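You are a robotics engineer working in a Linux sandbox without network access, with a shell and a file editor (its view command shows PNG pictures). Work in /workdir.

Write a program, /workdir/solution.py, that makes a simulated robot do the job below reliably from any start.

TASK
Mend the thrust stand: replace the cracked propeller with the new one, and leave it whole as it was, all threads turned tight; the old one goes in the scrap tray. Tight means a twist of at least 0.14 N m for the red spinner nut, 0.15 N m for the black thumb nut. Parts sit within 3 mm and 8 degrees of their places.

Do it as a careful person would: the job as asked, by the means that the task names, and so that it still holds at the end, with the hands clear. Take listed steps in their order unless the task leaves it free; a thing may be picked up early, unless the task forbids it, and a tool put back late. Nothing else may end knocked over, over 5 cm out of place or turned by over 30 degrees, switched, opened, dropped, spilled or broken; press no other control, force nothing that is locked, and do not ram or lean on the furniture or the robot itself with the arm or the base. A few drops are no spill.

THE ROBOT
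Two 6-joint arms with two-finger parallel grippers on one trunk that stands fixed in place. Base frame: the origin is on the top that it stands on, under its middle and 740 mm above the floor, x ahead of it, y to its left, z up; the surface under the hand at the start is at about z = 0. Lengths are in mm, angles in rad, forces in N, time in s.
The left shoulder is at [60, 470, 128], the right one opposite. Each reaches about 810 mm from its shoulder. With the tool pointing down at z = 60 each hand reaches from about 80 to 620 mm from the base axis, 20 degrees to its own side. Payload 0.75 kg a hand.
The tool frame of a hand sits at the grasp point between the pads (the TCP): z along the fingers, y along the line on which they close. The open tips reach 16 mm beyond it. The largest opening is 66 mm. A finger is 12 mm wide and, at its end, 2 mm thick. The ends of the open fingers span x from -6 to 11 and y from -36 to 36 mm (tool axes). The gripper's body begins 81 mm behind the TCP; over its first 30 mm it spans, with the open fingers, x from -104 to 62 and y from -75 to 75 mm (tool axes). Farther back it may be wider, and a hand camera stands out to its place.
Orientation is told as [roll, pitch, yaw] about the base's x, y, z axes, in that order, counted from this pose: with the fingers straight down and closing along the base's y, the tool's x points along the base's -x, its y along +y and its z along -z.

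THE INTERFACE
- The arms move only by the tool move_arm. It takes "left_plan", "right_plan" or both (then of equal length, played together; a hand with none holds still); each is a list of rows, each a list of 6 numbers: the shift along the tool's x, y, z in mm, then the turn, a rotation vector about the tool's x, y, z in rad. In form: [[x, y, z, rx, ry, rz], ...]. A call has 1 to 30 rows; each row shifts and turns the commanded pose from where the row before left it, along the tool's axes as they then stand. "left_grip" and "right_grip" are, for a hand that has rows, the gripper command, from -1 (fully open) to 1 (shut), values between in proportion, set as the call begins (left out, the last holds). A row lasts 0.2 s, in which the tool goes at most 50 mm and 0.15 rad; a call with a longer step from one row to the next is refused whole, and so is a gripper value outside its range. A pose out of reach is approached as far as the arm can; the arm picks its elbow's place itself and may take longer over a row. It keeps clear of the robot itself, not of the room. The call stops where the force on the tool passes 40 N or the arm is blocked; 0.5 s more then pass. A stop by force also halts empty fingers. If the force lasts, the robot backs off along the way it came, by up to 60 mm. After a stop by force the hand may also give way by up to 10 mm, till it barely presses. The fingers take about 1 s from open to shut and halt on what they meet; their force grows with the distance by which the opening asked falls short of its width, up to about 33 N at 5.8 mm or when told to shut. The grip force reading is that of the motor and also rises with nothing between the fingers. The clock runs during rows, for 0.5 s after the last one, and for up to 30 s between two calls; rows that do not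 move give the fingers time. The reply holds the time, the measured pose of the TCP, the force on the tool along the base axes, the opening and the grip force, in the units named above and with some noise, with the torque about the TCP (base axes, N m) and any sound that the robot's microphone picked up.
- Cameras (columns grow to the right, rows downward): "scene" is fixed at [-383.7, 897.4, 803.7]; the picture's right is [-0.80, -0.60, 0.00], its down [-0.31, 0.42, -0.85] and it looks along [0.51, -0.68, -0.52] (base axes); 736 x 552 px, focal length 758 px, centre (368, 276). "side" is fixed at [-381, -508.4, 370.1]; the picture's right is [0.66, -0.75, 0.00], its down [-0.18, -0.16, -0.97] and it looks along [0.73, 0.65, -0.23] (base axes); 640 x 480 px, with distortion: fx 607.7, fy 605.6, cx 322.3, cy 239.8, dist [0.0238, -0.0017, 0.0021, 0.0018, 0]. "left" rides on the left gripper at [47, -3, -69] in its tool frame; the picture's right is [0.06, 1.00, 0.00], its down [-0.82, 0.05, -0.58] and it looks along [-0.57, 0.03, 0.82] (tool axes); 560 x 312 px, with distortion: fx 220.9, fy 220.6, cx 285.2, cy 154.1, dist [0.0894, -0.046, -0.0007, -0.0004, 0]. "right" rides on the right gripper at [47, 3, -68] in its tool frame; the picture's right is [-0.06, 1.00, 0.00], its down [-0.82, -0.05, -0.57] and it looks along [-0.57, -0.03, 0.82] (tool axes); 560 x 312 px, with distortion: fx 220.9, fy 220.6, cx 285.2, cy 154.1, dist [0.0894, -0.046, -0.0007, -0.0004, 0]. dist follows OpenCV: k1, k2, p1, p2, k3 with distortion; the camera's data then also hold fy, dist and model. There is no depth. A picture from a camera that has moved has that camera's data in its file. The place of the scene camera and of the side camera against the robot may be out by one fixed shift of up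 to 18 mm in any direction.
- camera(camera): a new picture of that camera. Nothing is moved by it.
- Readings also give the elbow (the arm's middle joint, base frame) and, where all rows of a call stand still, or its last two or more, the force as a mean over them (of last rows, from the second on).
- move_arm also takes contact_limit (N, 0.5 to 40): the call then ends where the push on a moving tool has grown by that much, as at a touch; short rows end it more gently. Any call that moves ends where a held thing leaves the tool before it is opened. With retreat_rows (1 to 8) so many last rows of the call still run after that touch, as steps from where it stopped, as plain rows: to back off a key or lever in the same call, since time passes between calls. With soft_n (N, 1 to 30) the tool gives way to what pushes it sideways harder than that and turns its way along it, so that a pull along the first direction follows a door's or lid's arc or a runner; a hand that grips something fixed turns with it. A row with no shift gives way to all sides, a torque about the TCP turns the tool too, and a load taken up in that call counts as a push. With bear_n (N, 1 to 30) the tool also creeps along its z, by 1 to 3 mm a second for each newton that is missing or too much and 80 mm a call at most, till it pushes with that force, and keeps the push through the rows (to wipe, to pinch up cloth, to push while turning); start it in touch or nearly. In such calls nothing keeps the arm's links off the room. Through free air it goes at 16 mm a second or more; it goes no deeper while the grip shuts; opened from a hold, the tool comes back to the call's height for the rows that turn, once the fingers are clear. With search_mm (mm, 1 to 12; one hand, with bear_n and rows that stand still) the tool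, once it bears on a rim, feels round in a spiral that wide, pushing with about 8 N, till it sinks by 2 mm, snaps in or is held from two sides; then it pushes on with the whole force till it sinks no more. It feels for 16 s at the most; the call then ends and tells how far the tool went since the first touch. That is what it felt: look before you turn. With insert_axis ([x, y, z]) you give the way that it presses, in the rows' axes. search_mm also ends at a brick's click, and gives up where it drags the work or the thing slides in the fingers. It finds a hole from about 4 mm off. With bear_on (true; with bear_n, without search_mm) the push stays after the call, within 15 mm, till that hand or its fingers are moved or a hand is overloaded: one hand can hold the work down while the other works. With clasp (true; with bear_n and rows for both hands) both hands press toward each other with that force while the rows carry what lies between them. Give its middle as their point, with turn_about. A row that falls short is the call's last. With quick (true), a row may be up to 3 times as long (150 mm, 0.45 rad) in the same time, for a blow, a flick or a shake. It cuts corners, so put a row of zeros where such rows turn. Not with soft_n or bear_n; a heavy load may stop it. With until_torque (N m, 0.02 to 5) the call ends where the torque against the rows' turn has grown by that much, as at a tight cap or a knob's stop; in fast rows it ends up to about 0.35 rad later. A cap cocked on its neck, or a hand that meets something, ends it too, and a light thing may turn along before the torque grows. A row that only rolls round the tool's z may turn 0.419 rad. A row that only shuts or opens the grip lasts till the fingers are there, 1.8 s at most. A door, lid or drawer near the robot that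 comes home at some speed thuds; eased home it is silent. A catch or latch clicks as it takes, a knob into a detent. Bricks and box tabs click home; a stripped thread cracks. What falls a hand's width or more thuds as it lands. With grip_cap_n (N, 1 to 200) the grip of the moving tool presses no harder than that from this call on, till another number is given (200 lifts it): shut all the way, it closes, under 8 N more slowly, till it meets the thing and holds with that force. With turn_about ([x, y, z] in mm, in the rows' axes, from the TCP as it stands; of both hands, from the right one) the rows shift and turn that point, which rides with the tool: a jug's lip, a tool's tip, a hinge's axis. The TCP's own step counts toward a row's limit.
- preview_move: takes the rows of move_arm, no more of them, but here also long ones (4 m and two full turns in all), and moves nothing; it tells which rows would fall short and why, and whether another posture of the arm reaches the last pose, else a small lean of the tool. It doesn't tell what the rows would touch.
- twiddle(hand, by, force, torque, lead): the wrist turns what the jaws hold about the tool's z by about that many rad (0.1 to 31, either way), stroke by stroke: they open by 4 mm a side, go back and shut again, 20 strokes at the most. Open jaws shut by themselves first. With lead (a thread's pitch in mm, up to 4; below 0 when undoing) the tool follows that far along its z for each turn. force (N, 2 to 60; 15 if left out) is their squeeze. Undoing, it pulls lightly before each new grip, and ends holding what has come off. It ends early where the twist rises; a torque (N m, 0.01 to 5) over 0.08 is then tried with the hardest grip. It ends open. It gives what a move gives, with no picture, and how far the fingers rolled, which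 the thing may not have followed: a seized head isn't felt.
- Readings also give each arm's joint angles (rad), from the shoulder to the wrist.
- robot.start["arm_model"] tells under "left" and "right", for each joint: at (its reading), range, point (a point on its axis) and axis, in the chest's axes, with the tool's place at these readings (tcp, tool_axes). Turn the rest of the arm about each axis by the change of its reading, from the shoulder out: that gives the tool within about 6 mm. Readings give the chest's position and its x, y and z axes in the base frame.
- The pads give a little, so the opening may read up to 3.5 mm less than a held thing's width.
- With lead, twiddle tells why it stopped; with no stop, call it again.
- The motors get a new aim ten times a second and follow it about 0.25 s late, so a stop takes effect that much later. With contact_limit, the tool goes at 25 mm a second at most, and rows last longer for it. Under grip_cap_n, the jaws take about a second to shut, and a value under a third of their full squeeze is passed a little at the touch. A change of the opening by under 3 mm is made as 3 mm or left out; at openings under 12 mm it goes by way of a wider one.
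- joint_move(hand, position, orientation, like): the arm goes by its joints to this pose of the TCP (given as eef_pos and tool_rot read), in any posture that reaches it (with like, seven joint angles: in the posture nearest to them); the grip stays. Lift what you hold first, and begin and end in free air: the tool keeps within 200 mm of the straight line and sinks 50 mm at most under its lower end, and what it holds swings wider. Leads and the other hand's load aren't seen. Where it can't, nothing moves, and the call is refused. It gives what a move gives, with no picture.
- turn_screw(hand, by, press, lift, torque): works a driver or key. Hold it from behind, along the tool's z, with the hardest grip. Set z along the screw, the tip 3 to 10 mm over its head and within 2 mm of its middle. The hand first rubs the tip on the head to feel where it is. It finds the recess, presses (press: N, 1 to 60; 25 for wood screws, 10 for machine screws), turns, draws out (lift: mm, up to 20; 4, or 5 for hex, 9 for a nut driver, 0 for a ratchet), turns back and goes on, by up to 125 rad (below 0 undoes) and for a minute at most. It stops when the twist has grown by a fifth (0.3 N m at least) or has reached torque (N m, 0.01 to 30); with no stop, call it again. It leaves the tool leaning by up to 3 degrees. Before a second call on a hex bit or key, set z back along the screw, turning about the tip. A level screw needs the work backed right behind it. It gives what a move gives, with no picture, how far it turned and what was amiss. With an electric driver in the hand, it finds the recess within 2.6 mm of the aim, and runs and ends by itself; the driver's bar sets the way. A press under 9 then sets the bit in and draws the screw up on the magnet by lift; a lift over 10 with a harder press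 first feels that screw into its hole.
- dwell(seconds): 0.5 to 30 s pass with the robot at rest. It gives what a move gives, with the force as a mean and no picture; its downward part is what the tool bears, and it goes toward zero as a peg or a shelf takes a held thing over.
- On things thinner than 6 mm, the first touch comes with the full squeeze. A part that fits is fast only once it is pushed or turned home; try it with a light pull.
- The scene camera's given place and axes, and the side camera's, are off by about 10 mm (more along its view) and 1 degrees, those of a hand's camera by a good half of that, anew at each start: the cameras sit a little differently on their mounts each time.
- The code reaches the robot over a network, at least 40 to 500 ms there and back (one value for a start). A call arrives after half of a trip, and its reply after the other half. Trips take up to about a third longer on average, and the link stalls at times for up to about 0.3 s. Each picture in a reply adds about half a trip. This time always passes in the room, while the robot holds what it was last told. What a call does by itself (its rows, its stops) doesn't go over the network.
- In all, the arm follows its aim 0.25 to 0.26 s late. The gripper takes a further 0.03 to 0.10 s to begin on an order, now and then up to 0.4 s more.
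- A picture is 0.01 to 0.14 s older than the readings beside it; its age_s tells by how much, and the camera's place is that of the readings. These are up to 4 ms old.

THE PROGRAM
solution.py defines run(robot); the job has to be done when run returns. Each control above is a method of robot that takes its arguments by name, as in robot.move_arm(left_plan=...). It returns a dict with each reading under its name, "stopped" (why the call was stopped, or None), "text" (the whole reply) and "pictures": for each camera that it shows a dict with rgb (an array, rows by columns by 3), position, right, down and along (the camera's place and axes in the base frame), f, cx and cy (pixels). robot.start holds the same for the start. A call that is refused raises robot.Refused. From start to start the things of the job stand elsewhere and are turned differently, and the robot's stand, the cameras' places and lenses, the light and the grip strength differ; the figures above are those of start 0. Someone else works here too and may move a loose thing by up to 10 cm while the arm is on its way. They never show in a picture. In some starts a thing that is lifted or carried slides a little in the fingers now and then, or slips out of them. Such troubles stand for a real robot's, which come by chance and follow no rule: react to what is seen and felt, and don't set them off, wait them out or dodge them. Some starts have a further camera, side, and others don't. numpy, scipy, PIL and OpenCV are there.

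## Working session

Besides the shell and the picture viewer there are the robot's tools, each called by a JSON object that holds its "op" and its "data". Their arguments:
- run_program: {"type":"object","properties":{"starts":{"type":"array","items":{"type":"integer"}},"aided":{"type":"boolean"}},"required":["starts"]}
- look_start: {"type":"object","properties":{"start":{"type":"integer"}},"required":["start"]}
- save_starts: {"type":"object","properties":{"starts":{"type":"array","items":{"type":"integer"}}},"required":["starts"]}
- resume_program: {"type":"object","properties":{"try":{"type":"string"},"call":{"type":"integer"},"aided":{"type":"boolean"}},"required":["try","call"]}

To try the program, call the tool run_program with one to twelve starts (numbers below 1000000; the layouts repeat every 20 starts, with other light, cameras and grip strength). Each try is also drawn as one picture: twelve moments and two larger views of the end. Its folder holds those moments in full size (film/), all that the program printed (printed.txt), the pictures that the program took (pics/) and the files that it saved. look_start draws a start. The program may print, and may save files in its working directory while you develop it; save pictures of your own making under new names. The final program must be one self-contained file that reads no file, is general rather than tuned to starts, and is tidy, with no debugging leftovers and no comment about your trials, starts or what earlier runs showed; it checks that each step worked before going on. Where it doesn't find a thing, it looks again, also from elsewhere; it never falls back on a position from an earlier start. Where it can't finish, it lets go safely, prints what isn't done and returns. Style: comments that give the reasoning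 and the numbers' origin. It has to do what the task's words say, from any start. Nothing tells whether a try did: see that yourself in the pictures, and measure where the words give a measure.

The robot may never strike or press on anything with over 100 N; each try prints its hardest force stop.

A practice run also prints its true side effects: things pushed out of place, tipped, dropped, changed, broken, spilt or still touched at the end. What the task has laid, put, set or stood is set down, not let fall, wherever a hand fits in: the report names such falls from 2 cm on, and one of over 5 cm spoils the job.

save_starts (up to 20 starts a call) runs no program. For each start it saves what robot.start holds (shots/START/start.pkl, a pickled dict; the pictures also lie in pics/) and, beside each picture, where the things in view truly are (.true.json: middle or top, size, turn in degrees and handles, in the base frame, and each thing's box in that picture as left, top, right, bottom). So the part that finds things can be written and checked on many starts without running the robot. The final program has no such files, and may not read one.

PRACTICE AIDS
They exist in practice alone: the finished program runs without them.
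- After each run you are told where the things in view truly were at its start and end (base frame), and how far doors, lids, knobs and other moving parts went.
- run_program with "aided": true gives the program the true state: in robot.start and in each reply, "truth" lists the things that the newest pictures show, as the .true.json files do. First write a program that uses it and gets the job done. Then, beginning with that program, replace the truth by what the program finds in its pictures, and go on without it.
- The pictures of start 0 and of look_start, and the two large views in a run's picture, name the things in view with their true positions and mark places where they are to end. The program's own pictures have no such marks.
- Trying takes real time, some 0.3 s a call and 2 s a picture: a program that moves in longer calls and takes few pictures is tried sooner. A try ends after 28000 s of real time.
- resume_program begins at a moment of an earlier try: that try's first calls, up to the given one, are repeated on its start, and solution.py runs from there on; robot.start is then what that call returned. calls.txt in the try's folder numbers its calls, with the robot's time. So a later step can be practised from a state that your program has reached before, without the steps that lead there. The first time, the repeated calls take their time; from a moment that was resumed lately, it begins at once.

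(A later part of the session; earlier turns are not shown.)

View /tmp/m.png

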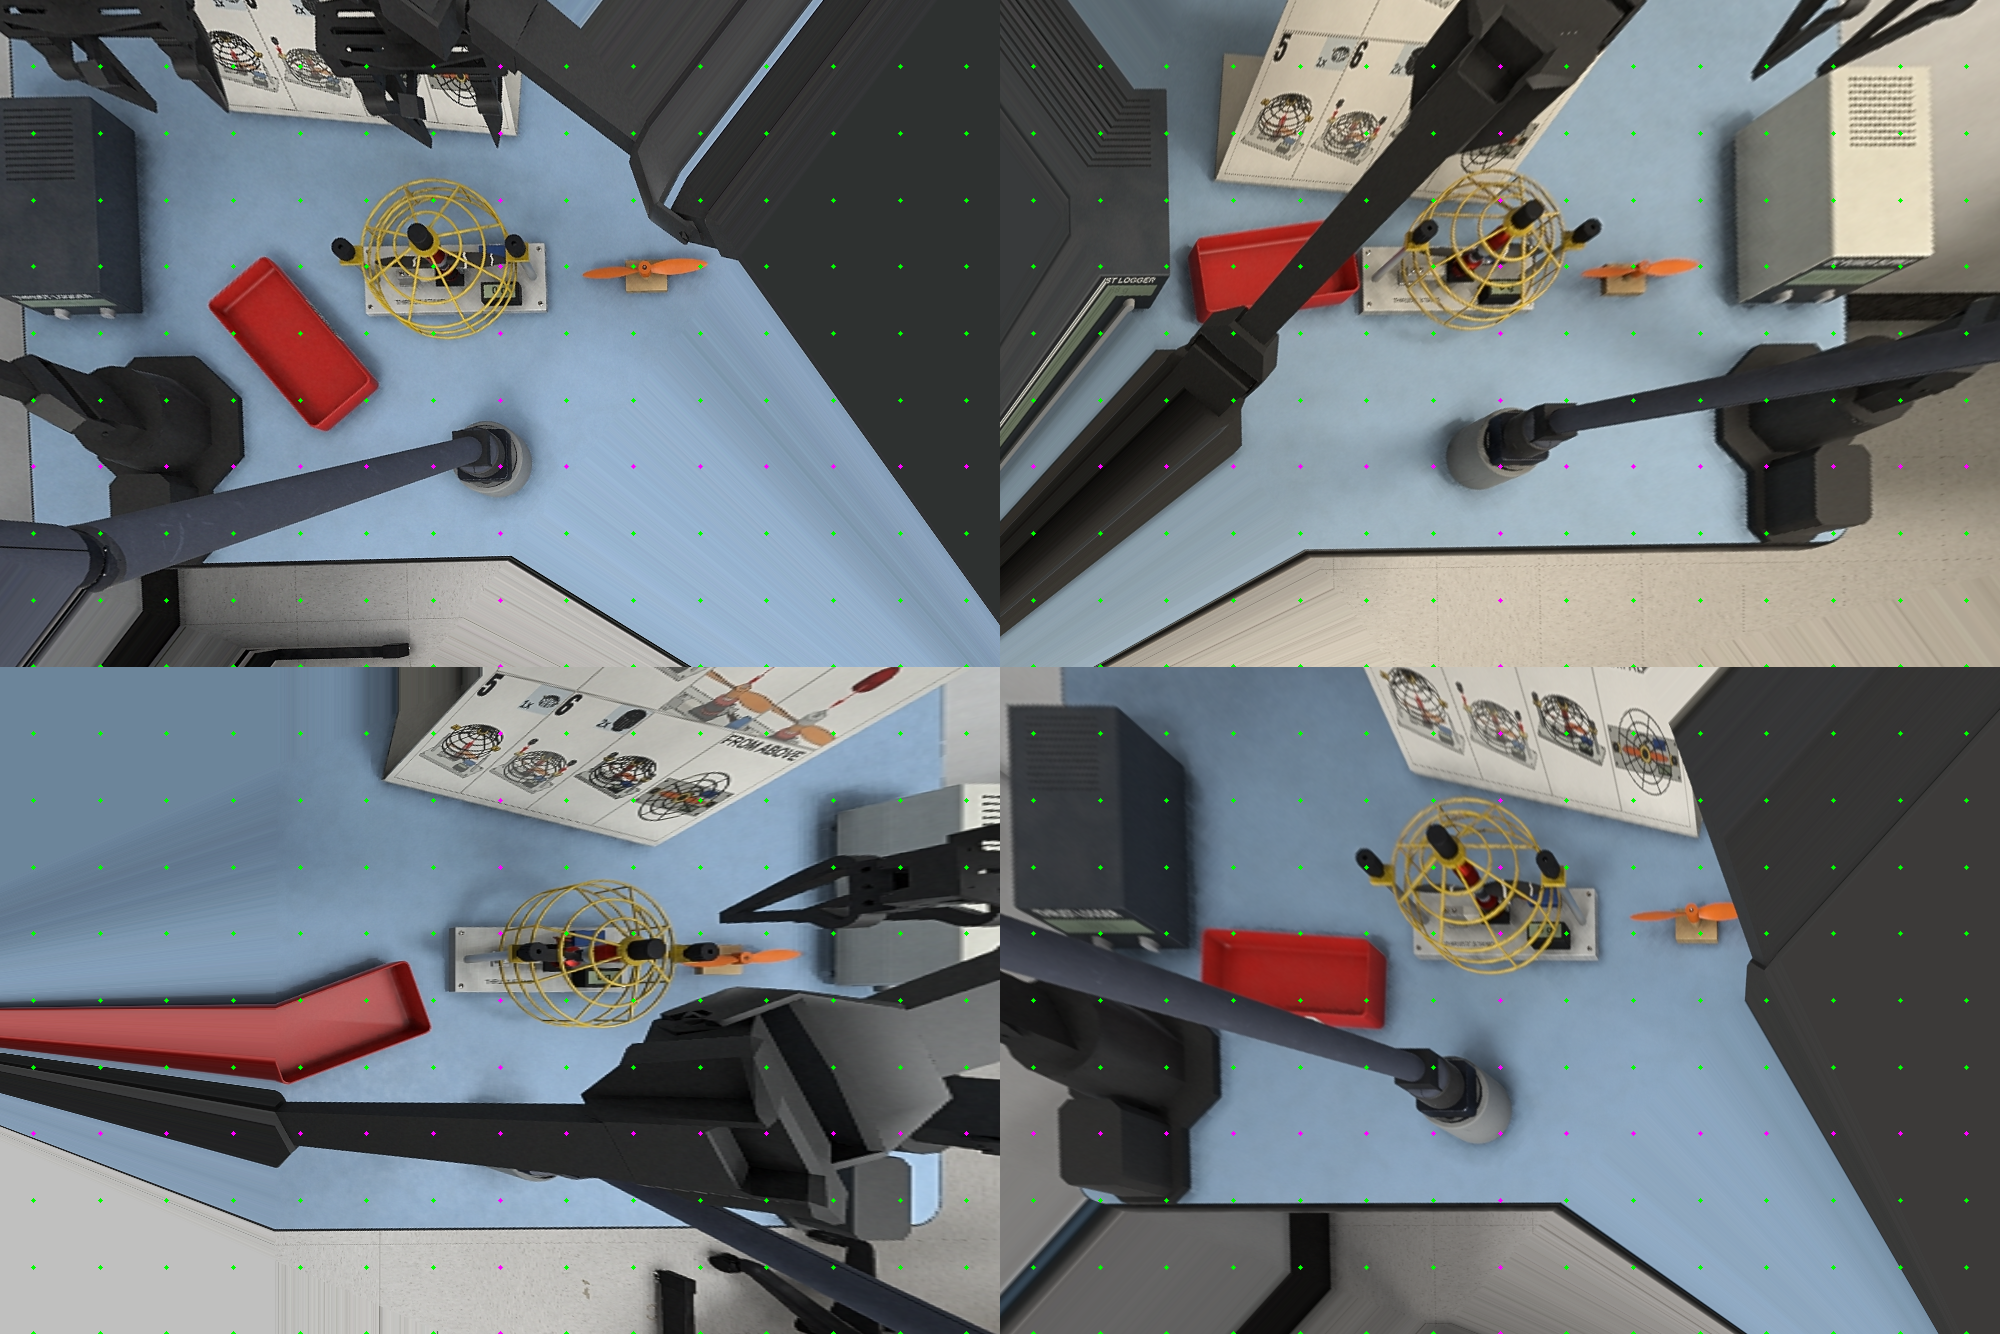

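View /tmp/m2.png

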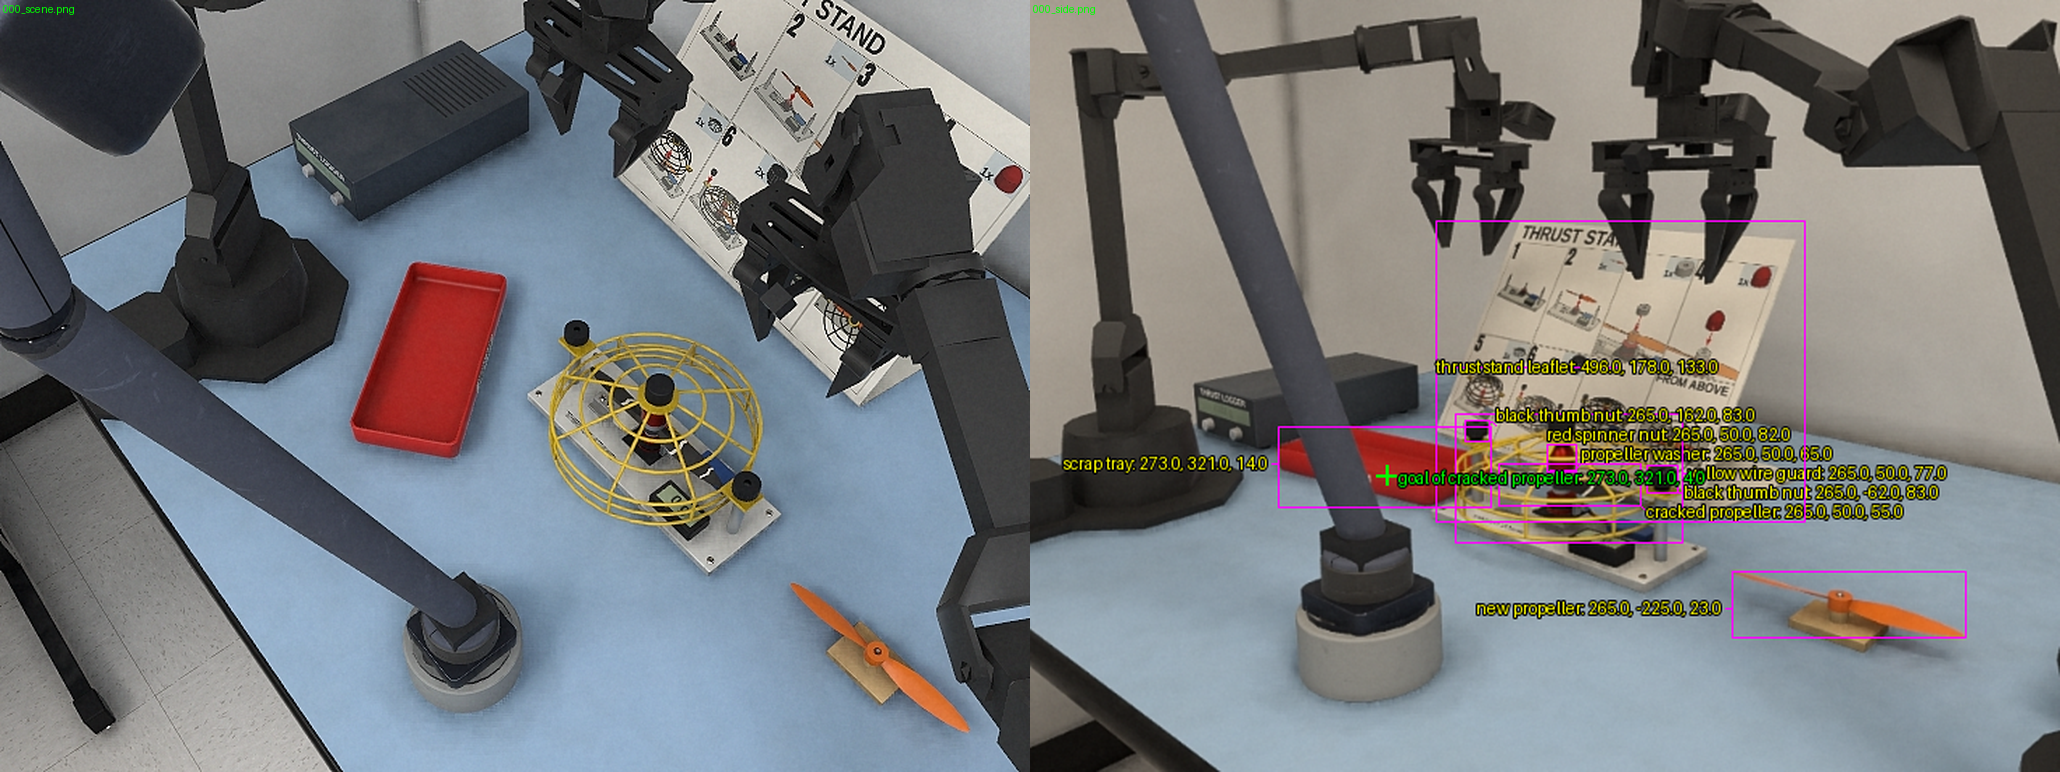

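```bash
cd /workdir/dev && ls -la && cat core0.py
```

```text
total 190604
drwxr-xr-x 2 agent agent     4096 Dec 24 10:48 .
drwxr-xr-x 7 agent agent     4096 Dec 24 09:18 ..
-rw-r--r-- 1 agent agent 97481343 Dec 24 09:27 D1.pkl
-rw-r--r-- 1 agent agent 97481377 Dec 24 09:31 D2.pkl
-rw-r--r-- 1 agent agent     2389 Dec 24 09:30 F1.pkl
-rw-r--r-- 1 agent agent     2850 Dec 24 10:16 ba2.py
-rw-r--r-- 1 agent agent     3968 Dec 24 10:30 ba3.py
-rw-r--r-- 1 agent agent      901 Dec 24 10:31 ba4.py
-rw-r--r-- 1 agent agent      841 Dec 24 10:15 ba_stand.py
-rw-r--r-- 1 agent agent    10824 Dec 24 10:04 core0.py
-rw-r--r-- 1 agent agent    17210 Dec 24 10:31 core1.py
-rw-r--r-- 1 agent agent     1002 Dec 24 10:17 crop.py
-rw-r--r-- 1 agent agent      915 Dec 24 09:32 e1.py
-rw-r--r-- 1 agent agent     1809 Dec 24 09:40 e2.py
-rw-r--r-- 1 agent agent     1257 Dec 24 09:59 e3.py
-rw-r--r-- 1 agent agent     3205 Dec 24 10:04 e4.py
-rw-r--r-- 1 agent agent     2094 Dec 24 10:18 e5.py
-rw-r--r-- 1 agent agent     2207 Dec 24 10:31 e6.py
-rw-r--r-- 1 agent agent      621 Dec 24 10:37 e7.py
-rw-r--r-- 1 agent agent      856 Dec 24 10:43 e8.py
-rw-r--r-- 1 agent agent     3001 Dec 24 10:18 ext1.py
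-rw-r--r-- 1 agent agent     1709 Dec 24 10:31 ext2.py
-rw-r--r-- 1 agent agent     1709 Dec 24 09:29 fing0.py
-rw-r--r-- 1 agent agent     3095 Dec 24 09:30 fing1.py
-rw-r--r-- 1 agent agent     3225 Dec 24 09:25 fitguard.py
-rw-r--r-- 1 agent agent      436 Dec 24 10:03 fr.py
-rw-r--r-- 1 agent agent     2908 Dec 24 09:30 guard2.py
-rw-r--r-- 1 agent agent      994 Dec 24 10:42 hy.py
-rw-r--r-- 1 agent agent      728 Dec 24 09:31 kin1.py
-rw-r--r-- 1 agent agent     1304 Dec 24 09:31 kin2.py
-rw-r--r-- 1 agent agent      438 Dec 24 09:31 kin3.py
-rw-r--r-- 1 agent agent      737 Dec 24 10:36 kin5.py
-rw-r--r-- 1 agent agent     1224 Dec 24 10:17 lay.py
-rw-r--r-- 1 agent agent     1979 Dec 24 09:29 lib.py
-rw-r--r-- 1 agent agent      310 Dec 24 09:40 mk.py
-rw-r--r-- 1 agent agent      546 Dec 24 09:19 mont.py
-rw-r--r-- 1 agent agent    18152 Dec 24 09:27 o.txt
-rw-r--r-- 1 agent agent      348 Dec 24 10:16 pstand.pkl
-rw-r--r-- 1 agent agent      588 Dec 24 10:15 rect.py
-rw-r--r-- 1 agent agent      441 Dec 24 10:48 top.py
-rw-r--r-- 1 agent agent      508 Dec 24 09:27 v1.py
-rw-r--r-- 1 agent agent      641 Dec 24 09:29 v2.py
-rw-r--r-- 1 agent agent     1676 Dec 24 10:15 vis1.py
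import numpy as np, cv2, pickle, time
from scipy.spatial.transform import Rotation
np.set_printoptions(precision=2,suppress=True,linewidth=170)
inv=np.linalg.inv
norm=np.linalg.norm
DOWN=np.diag([-1.,1,-1])
def pose(p=(0,0,0),R=np.eye(3)):
    T=np.eye(4);T[:3,:3]=R;T[:3,3]=p;return T
def turn(v): return cv2.Rodrigues(np.array(v,float))[0]
def turn_of(R): return Rotation.from_matrix(R).as_rotvec()
def nudge(T,v): return pose(T[:3,3]+v[:3],turn(v[3:6])@T[:3,:3])
def gap(A,B): return np.r_[B[:3,3]-A[:3,3],turn_of(B[:3,:3]@A[:3,:3].T)]
def apply(T,P): return np.asarray(P,float)@T[:3,:3].T+T[:3,3]
def unit(v): return v/(norm(v,axis=-1,keepdims=True)+1e-12)
def down(p,yaw=0.): return pose(p,turn([0,0,yaw])@DOWN)
def show(T): return np.r_[T[:3,3],np.degrees(Rotation.from_matrix(T[:3,:3]@DOWN).as_euler('xyz'))]

def sample(img,uv):
    shape=uv.shape[:-1];u=uv.reshape(-1,2).astype(np.float32);n=len(u);k=n//4096+1
    u=np.vstack([u,np.zeros((k*4096-n,2),np.float32)]).reshape(k,4096,2)
    o=cv2.remap(img,u,None,cv2.INTER_LINEAR,borderMode=cv2.BORDER_REPLICATE)
    return o.reshape(k*4096,-1)[:n].reshape(shape+img.shape[2:])
def find_edges(img,uv,n,reach):
    s=np.arange(-reach-1.5,reach+1.51,.5)
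    q=uv[:,None]+n[:,None]*s[:,None];t=np.c_[-n[:,1],n[:,0]][:,None]
    pr=(sample(img,q)+sample(img,q+t)+sample(img,q-t))/3
    g=pr[:,4:]-pr[:,:-4];k=g[:,1:-1].argmax(1)+1;i=np.arange(len(uv))
    a,b,c=g[i,k-1],g[i,k],g[i,k+1]
    off=s[k+2]+.25*(a-c)/np.minimum(a-2*b+c,-1e-6)
    ok=(b>=a)&(b>=c)&(uv[:,0]>2)&(uv[:,0]<img.shape[1]-3)&(uv[:,1]>2)&(uv[:,1]<img.shape[0]-3)
    return np.where(ok,off,0),np.where(ok,b,0)
class View:
    def __init__(s,p):
        s.p=p;s.rgb=p['rgb'];u,_,v=np.linalg.svd(np.c_[p['right'],p['down'],p['along']]);s.told=pose(p['position'],u@v);s.T=s.told
        c=s.rgb.astype(np.float32);s.bright=c.max(2);s.yellow=np.clip((c[...,:2].min(2)-c[...,2])/(s.bright+30)*2,0,1)*(c[...,1]>.66*c[...,0])
    def project(s,P,T=None):
        p=s.p;T=s.T if T is None else T
        Q=(P-T[:3,3])@T[:3,:3];z=np.maximum(Q[...,2],1e-3);x=Q[...,0]/z;y=Q[...,1]/z
        k1,k2,p1,p2,k3=p.get('dist',np.zeros(5));r2=np.minimum(x*x+y*y,2.4);k=1+k1*r2+k2*r2*r2
        return np.stack([(x*k+2*p1*x*y+p2*(r2+2*x*x))*p['f']+p['cx'],(y*k+p1*(r2+2*y*y)+2*p2*x*y)*p.get('fy',p['f'])+p['cy']],-1)
def solve(f,n,prior,scale):
    r=f(np.zeros(n));J=np.array([(f(e*1e-4)-r)/1e-4 for e in np.eye(n)]).T;v=np.zeros(n)
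    for k in range(6):
        w=1/(1+((r+J@v)/scale)**2);v=-np.linalg.solve(J.T@(J*w[:,None])+np.diag(prior),J.T@(w*r))
    return v,r+J@v
FING=np.array([[[9.0,1.51,15.83],[19.6,25.64,-37.86]],[[-.51,-.06,15.93],[8.78,-.02,15.95]],[[-23.07,6.14,-44.65],[-.97,-.04,15.64]]])
def fpts(w):
    P=[];Tn=[]
    for sg in(1,-1):
        for (A,B),(a,b,n) in zip(FING,[(.03,.85,30),(.15,.85,8),(.03,.97,30)]):
            t=np.linspace(a,b,n)[:,None];P.append((A+t*(B-A)+[0,w/2,0])*[1,sg,1]);Tn.append((0*t+unit(B-A))*[1,sg,1]*sg)
    return np.vstack(P),np.vstack(Tn)
def match(view,img,T,P,Tn,reach,least):
    uv=view.project(P,T);t=unit(view.project(P+.1*Tn,T)-uv);n=np.c_[t[:,1],-t[:,0]]
    off,st=find_edges(img,uv,n,reach);ok=st>least
    return P[ok],(uv+n*off[:,None])[ok],n[ok]
def calib(V,X):
    for reach in(40,40,30,20,10,10,5,3,3):
        M=[match(v,np.sqrt(v.bright) if reach>3 else v.bright/20,X,*fpts(v.width),reach,1.2) for v in V]
        d,r=solve(lambda d:np.concatenate([((v.project(P,nudge(X,d))-q)*n).sum(1) for v,(P,q,n) in zip(V,M)]),6,np.array([.02]*3+[2e3]*3)*reach**2,reach/5)
        X=nudge(X,d)
    return X,r
def guard_wires():
    P=[];Tn=[];prof=[(19,98.6),(43.4,90.2),(70.75,80.5),(98,71),(98,36.5)]
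    for (r,z),n in zip(prof[1:]+[(98,53.7)],(6,8,10,10,10)):
        a=np.radians((22.5+45*(np.arange(8)[:,None]+np.linspace(.12,.88,n))).ravel())
        P.append(np.c_[r*np.cos(a),r*np.sin(a),z+0*a]);Tn.append(np.c_[-np.sin(a),np.cos(a),0*a])
    for a in np.radians(22.5+45*np.arange(8)):
        K=np.array([[r*np.cos(a),r*np.sin(a),z] for r,z in prof])
        for A,B in zip(K,K[1:]):
            t=np.linspace(.2,.8,6)[:,None];P.append(A+t*(B-A));Tn.append(0*t+unit(B-A))
    return np.vstack(P),np.vstack(Tn)
GW=guard_wires()
def fit_guard(view,T0,tries=8,spread=1):
    best=None;rng=np.random.default_rng(0)
    for k in range(tries):
        T=nudge(T0,rng.normal(size=6)*[4,4,2,.02,.02,.02]*spread*(k>0))
        for reach in(16,12,10,8,6,4,3,2,2):
            P,Tn=GW;o=1.53*unit(np.cross(Tn,P-T[:3,3]))
            P,q,n=match(view,view.yellow,T,np.vstack([P+o,P-o]),np.vstack([-Tn,Tn]),reach,.4)
            d,r=solve(lambda d:((view.project(P,nudge(T,d))-q)*n).sum(1),6,np.array([.02]*3+[2e2]*3)*reach**2,reach/4);T=nudge(T,d)
        sc=np.exp(-r*r).sum()
        if best is None or sc>best[1]: best=(T,sc,np.median(abs(r)))
    return best

LOG=[]
DRAG=np.array([4.5,9,8.5,2.5,2.5,4.5])*1e-3
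SAG=np.array([0,-4,0,0,0,0])*1e-3
class Arm:
    def __init__(s,robot,name,model):
        s.robot=robot;s.name=name;s.model=model[name];s.take(robot.start);s.cmd=s.read.copy();s.fixes=[]
    def take(s,r):
        n=s.name;s.r=r
        s.read=pose(r[n+'_eef_pos'],Rotation.from_euler('xyz',r[n+'_tool_rot']).as_matrix()@DOWN)
        s.q=np.array(r[n+'_joint angles']);s.width=r[n+'_gripper_width'];s.force=np.array(r[n+'_contact_force']);s.moment=np.array(r[n+'_moment'])
        return r
    def fk(s,q):
        m=s.model;T=pose((0,0,128));A=[];P=[]
        for j in(0,1,3,4,5,6):
            a=np.array(m['axis'][j]);p=np.array(m['point'][j]);A.append(T[:3,:3]@a);P.append(apply(T,p))
            T=T@pose(p,turn(a*(q[j]-m['at'][j])))@pose(-p)
        T=T@pose(m['tcp'],np.array(m['tool_axes']).T)
        return T,np.c_[np.cross(A,T[:3,3]-P),A].T
    def error(s,T):
        if not s.fixes: return np.zeros(6)
        key=lambda T:np.r_[T[:3,3],40*T[:3,0],200*T[:3,2]]
        K=np.array([key(f[0]) for f in s.fixes]);E=np.array([f[1] for f in s.fixes])
        def k(A,B):
            d=((A[:,None]-B)**2).sum(2);return 9+9*np.exp(-d/2/300**2)+.3*np.exp(-d/2/60**2)
        return (k(key(T)[None],K)@np.linalg.solve(k(K,K)+.1*np.eye(len(K)),E))[0]
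    @property
    def T(s): return nudge(s.read,s.error(s.read))
    def send(s,path,grip=None,**kw):
        rows=[];C=s.cmd
        for T in path:
            D=inv(C)@T;rows.append([float(x) for x in np.r_[D[:3,3],turn_of(D[:3,:3])]]);C=T
        a={s.name+'_plan':rows}
        if grip is not None: a[s.name+'_grip']=float(np.clip(1-grip/33,-1,1))
        r=s.take(s.robot.move_arm(**a,**kw));s.cmd=C
        ex=[l for l in r['text'].split('\n') if not l.startswith(('t:','left_','right_','chest','truth')) and 'joints allow' not in l]
        if ex or r['stopped']: print('   !!',ex,r['stopped'])
        return r
    def line(s,A,B,step,spin=.12):
        d=gap(A,B);n=int(max(norm(d[:3])/step,norm(d[3:])/spin))+1
        return [nudge(A,d*(i+1)/n) for i in range(n)]
    def aim(s,G):
        J=s.fk(s.q)[1];dq=np.linalg.solve(J,gap(s.read,G))
        return nudge(G,J@(SAG+DRAG*np.clip(dq/.0015,-1,1)))
    def go(s,T,step=25,grip=None,rest=1,**kw):
        G=s.aim(nudge(T,-s.error(T)))
        path=s.line(s.cmd,G,step)+[G]*rest
        while path:
            r=s.send(path[:30],grip,**kw);path=path[30:]
        return r
    def settle(s,T,tol=.6,n=4):
        for i in range(n):
            e=gap(T,s.T);print('   s',e[:3].round(1),end='')
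            if norm(e[:3]*[1,1,.6])<tol and norm(e[3:])<.012: print();return
            was=s.read;s.go(T,step=8);s.learn(was)
        e=gap(T,s.T);print('   settle end',e[:3],np.degrees(e[3:]))
    def learn(s,was):
        J=s.fk(s.q)[1];dq=np.linalg.solve(J,gap(was,s.read));lag=np.linalg.solve(J,gap(s.read,s.cmd))-SAG
        want=np.where(abs(dq)>.0025,DRAG*np.sign(dq),np.clip(lag,-DRAG,DRAG))
        s.cmd=nudge(s.cmd,-.6*J@(lag-want))
    def slack(s): return nudge(s.read,s.fk(s.q)[1]@SAG)
    def rolls(s,C,by,dz=0,rate=.41,to=None):
        n=int(abs(by)/rate)+1;d=np.r_[0,0,dz,0,0,0] if to is None else gap(C,to)
        return [nudge(C,d*k)@pose(R=turn([0,0,by*k])) for k in np.arange(1,n+1)/n]
    def room(s):
        T,J=s.fk(s.q);q=s.q[6]*np.sign(J[3:,5]@T[:3,2]);return -2.95-q,2.95-q
    def resync(s):
        n=s.name;T=s.read
        s.take(s.robot.joint_move(hand=n,position=s.r[n+'_eef_pos'],orientation=s.r[n+'_tool_rot'],like=s.r[n+'_joint angles']));s.cmd=T
    def grip(s,w,**kw): return s.send([s.cmd],w,**kw)
    def look(s,tag=''):
        r=s.robot.camera(camera=s.name);v=View(r['pictures'][s.name]);v.width=s.width;v.truth=r.get('truth')
        if hasattr(s,'mount'):
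            v.read=v.told@inv(s.told_mount);v.T=nudge(v.read,s.error(v.read))@s.mount
            LOG.append(dict(tag=tag,h=s.name,p=v.p,T=v.T,w=s.width,mount=s.mount,truth=v.truth,read=v.read))
        return v
    def fix(s,v,T):
        s.fixes.append((v.read,gap(v.read,T@inv(s.mount))));LOG[-1]['T']=T;v.T=T
    def st(s,tag=''): print(tag,s.name,'t',s.r['t'],show(s.T),'w',s.width,s.r[s.name+'_gripper_force'],'F',s.force,s.moment)
    def twiddle(s,**kw):
        r=s.take(s.robot.twiddle(hand=s.name,**kw))
        print('twiddle',kw,[l for l in r['text'].split('\n') if not l.startswith(('t:','left_','right_','chest','truth'))],r['stopped']);s.st()
def tr(v,*names):
    for t in v.truth or []:
        if any(n in t['name'] for n in names) and 'centre' in t: print('     truth',t['name'],t['centre'],t['yaw'],t['tilt'],t['foot_top_z'])
def setup(robot):
    A={h:Arm(robot,h,robot.start['arm_model']) for h in('left','right')}
    for a,sg in((A['left'],1),(A['right'],-1)):
        X=inv(a.read)@View(robot.start['pictures'][a.name]).told
        a.go(down([180,sg*260,240]));V=[]
        a.go(pose([170,sg*260,180],turn([0,.4,0])@DOWN))
        for w in(66,40,18):
            a.grip(w);V.append(a.look())
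        a.told_mount=X;a.mount,r=calib(V,X);print(a.name,'mount',gap(X,a.mount),len(r),np.median(abs(r)))
        a.go(down([200,sg*280,200]),grip=40)
    return A['left'],A['right']
def gfix(a,S,tries=6):
    v=a.look('guard');T,sc,md=fit_guard(v,inv(S)@v.T,tries);d=gap(v.T@inv(a.mount),S@T@inv(a.mount));a.fix(v,S@T)
    print('fix',a.name,d[:3],np.degrees(d[3:]),round(sc),round(md,2));return v
def dump(*arms):
    pickle.dump((LOG,{a.name:{k:getattr(a,k) for k in('model','fixes','mount','told_mount','cmd')} for a in arms}),open('log.pkl','wb'))
def restore(robot):
    out=[]
    for h in('left','right'):
        a=Arm(robot,h,{h:STATE[h]['model']});a.__dict__.update(STATE[h]);out.append(a)
    return out
def unroll(a):
    # roll back to yaw 0 within the joint's range
    sg=np.sign(a.fk(a.q)[1][5,5]);d=-(a.q[6]-a.q[0])*sg
    n=int(abs(d)/.35)+1;a.send([nudge(a.cmd,[0,0,0,*(a.cmd[:3,2]*-d*(i+1)/n)]) for i in range(n)])
def lift(a,z,step=6):
    T=a.T;T[2,3]=z;a.go(T,step=step);a.st('lift')
```

```bash
cd /workdir/dev && cat vis1.py ext1.py ext2.py mk.py
```

```text
def box(x0,x1,y0,y1,z0,z1): return np.array([[x,y,z] for x in(x0,x1) for y in(y0,y1) for z in(z0,z1)],float)
def lathe(*profile,at=(0,0),n=24):
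    a=np.arange(n)*2*np.pi/n
    return np.vstack([np.c_[at[0]+r*np.cos(a),at[1]+r*np.sin(a),z+0*a] for r,z in profile])
def outline(V,T,step):
    "points and tangents along the silhouette of convex V seen from camera pose T"
    rays=V-T[:3,3];z=unit(unit(rays).mean(0));y=unit(np.cross(z,T[:3,0]));x=np.cross(y,z)
    flat=rays@np.c_[x,y]/np.maximum(rays@z,1)[:,None]
    K=V[cv2.convexHull((flat*1000).astype(np.float32),returnPoints=False)[:,0]];D=np.roll(K,-1,0)-K
    s=np.r_[0,np.cumsum(norm(D,axis=1))];t=np.arange(step/2,s[-1],step);i=np.searchsorted(s,t)-1
    return K[i]+unit(D[i])*(t-s[i])[:,None],unit(D[i])
DARK=np.array([1,1,1])/3;PALE=np.array([-1.,0,1]);RED=np.array([-1.,1,0])
def finger_mask(v,mount,w):
    m=np.zeros(v.rgb.shape[:2],np.uint8)
    for sg in(1,-1):
        K=np.array([[10,0,17],[-2,-1,17],[-25,4,-45],[-25,60,-45],[22,70,-36],[22,22,-36]],float)
        cv2.fillPoly(m,[v.project((K+[0,w/2,0])*[1,sg,1],mount).round().astype(np.int32)],1)
    return m
def draw(v,T,shapes,k=2,im=None,col=(0,255,0)):
    if im is None: im=cv2.resize(v.rgb,None,fx=k,fy=k,interpolation=cv2.INTER_CUBIC)
    for sh in shapes:
        P,Tn=outline(sh[0],T,sh[2])
        for u in v.project(P,T): cv2.circle(im,tuple((((u+.5)*k-.5)*8).round().clip(-1e5,1e5).astype(int)),5,col,-1,cv2.LINE_AA,3)
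    return im
def sheet(ims,cols=2,out='/tmp/m.png'):
    ims=list(ims)
    while len(ims)%cols: ims.append(ims[0]*0)
    cv2.imwrite(out,np.vstack([np.hstack(ims[i:i+cols]) for i in range(0,len(ims),cols)])[...,::-1])
STAND=[(box(-48.6,48.6,-131.7,131.7,0,7.5),PALE,4),(box(-41.7,-14.4,-96.2,-43.4,7.5,24.1),DARK,3),(box(-37.5,-18.8,-92.65,-47.35,24.1,24.1),-DARK,3),(box(-19.8,19.8,-19.8,19.8,24,26),DARK,3),(box(18.5,42,-84.4,-39.5,7.5,15),np.array([1.,0,0]),3)]
for y in(-112,112): STAND+=[(lathe((5.8,7.5),(5.8,70.5),at=(0,y)),PALE,3),(lathe((3,70.5),(3,87),at=(0,y)),PALE,1.5)]
def fit(v,shapes,T0,sigma,reaches=(8,6,4,3,2,2),start=None,wires=False):
    d=np.zeros(6) if start is None else start;c=v.rgb.astype(np.float32)/np.median(v.bright[:130]);pr=1/np.array(sigma,float)**2
    for reach in reaches:
        T=nudge(T0,d);C=inv(T)@v.T;M=[];seen=0
        for Vx,ch,step in shapes:
            P,Tn=outline(Vx,C,step);ok=sample(v.mask,v.project(P,C))==0;seen+=ok.sum()
            if ok.any(): M.append(match(v,(c@ch).astype(np.float32),C,P[ok],Tn[ok],reach,.06 if ch is PALE else .12))
        if wires:
            P,Tn=GW;o=1.53*unit(np.cross(Tn,P-C[:3,3]));M.append(match(v,v.yellow,C,np.vstack([P+o,P-o]),np.vstack([-Tn,Tn]),reach,.4))
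        P,q,n=[np.vstack(x) for x in zip(*M)]
        f=lambda e:((v.project(apply(nudge(T0,e),P))-q)*n).sum(1)
        r=f(d);J=np.array([(f(d+e*1e-4)-r)/1e-4 for e in np.eye(6)]).T;r=r-J@d
        for k in range(6):
            w=1/(1+((r+J@d)/(reach/4))**2)/reach**2;d=-np.linalg.solve(J.T@(J*w[:,None])+np.diag(pr),J.T@(w*r))
    r=r+J@d
    return nudge(T0,d),np.exp(-r*r).sum(),seen
def masked(v,mount,w,yellow=True):
    v.mask=finger_mask(v,mount,w)
    if yellow: v.mask=cv2.dilate(v.mask|(v.yellow>.3).astype(np.uint8),np.ones((7,7),np.uint8))
    return v
def sfix(a,S,tag='bare',wires=False):
    v=masked(a.look(tag),a.mount,a.width);T,sc,seen=fit(v,STAND,S,[10,10,10,.05,.05,.05],wires=wires);T=S@inv(T)@v.T
    d=gap(v.T@inv(a.mount),T@inv(a.mount))
    if sc>50:a.fix(v,T)
    print('sfix',a.name,d[:3],np.degrees(d[3:]),round(sc),seen);return v
KIN=[]
def go2(s,T,step=25,grip=None,rest=1,**kw):
    G=nudge(T,-s.error(T));J=s.fk(s.q)[1];dq=np.linalg.solve(J,gap(s.read,G));lead=J@(SAG+DRAG*np.clip(dq/.0015,-1,1))
    path=[nudge(P,lead) for P in s.line(s.read,G,step,.1)];path+=path[-1:]*rest;was=s.read
    path=s.line(s.cmd,path[0],45,.145)[:-1]+path
    while path:
        r=s.send(path[:30],grip,**kw);path=path[30:]
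    return r
Arm.go=go2
def yaw_of(T): return np.arctan2(-T[1,0],-T[0,0])
def truth(v,name,near=None):
    c=[t for t in v.truth if name in t['name'] and 'centre' in t]
    t=min(c,key=lambda t:norm(np.array(t['centre'][:2])-near) if near is not None else 0)
    return np.array([*t['centre'][:2],t['foot_top_z'][0]]),np.radians(t['yaw'])
def up(T,z): return nudge(T,[0,0,z,0,0,0])
def descend(a,T,hs,look=None,name=None):
    for h in hs:
        was=a.read;a.go(up(T,h),step=4);e=gap(up(T,h),a.T);print('  d',h,e[:3].round(1),np.degrees(e[3:]).round(1),a.force,end='')
        if look is not None and h>=look: a.learn(was)
        print([(t['centre'],t['yaw'],t['tilt']) for t in a.r['truth'] if name and name in t['name']])
def blade(sg):
    t=np.linspace(0,np.pi,19)[:,None];a=np.arange(12)*np.pi/6
    E=np.stack([np.sin(t)*np.cos(a)*9.5,np.cos(t)*40.7+0*a,np.sin(t)*np.sin(a)*1.6],-1).reshape(-1,3)
    return (E@turn([0,.3,0]).T+[0,47.3,3.8])*[sg,sg,1]
ORANGE=np.array([-.4,0,.4])
PROP=[(blade(1),ORANGE,2),(blade(-1),ORANGE,2),(lathe((8.9,0),(8.9,10)),np.array([-.5,.5,.3]),1),(lathe((2.9,10)),np.array([1.,0,0]),.5)]
NUT=[(lathe((12.05,7),(12.05,18),(6.2,0)),DARK,1),(lathe((3.1,18)),DARK*3,.7)]
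SPIN=[(lathe((12.6,0),(12.6,12),(11.3,15.5),(9,19),(5.6,22.5),(1.5,25)),np.array([-.2,1,0]),1)]
WASH=[(lathe((11.1,9)),PALE,1),(lathe((2.8,9)),DARK,.7)]
_send=Arm.send
def send2(s,path,grip=None,**kw):
    q=s.q;r=_send(s,path,grip,**kw);KIN.append((s.name,s.cmd,s.read,q,s.q,s.force,s.moment,s.width));return r
Arm.send=send2
def held(a,shapes,H0,tag,S=None,wires=False):
    v=sfix(a,S,tag,wires) if S is not None else a.look(tag);masked(v,a.mount,a.width,False);tool=v.T@inv(a.mount)
    T,sc,seen=fit(v,shapes,tool@H0,[2,2,1.5,.02,.02,.1],wires=not shapes);H=inv(tool)@T
    print('held',tag,H[:3,3],np.degrees(gap(H0,H)[3:]),round(sc),seen,'world',T[:3,3]);return H
def seen_at(a,shapes,P,tag):
    v=masked(a.look(tag),a.mount,a.width,False);T,sc,seen=fit(v,shapes,P,[5,5,1.5,.01,.01,.1],wires=not shapes);print('seen',tag,T[:3,3],np.degrees(turn_of(T[:3,:3])),round(sc),seen)
    return pose(T[:3,3],turn([0,0,turn_of(T[:3,:3])[2]]))
def stroke(a,p,sg,by=9,w=36,lead=1,**kw):
    lo,hi=a.room();back=hi if sg<0 else lo
    a.send([a.cmd]*2+a.rolls(a.cmd,back),w)
    a.settle(down(p,yaw_of(a.T)),tol=1.2,n=2)
    C=a.slack();by=sg*min(by,5.85)
    a.send([C]*3+a.rolls(C,by,-by*lead/6.283),0,**kw);a.st('stroke');return by
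import sys,pickle,base64
src=open(sys.argv[1]).read()+open(sys.argv[2]).read()
if len(sys.argv)>3:
    st=pickle.load(open(f'../runs/{sys.argv[3]}/log.pkl','rb'))[1]
    src+="\nimport base64\nSTATE=pickle.loads(base64.b64decode(%r))\n"%base64.b64encode(pickle.dumps(st))
open('../solution.py','w').write(src)
```

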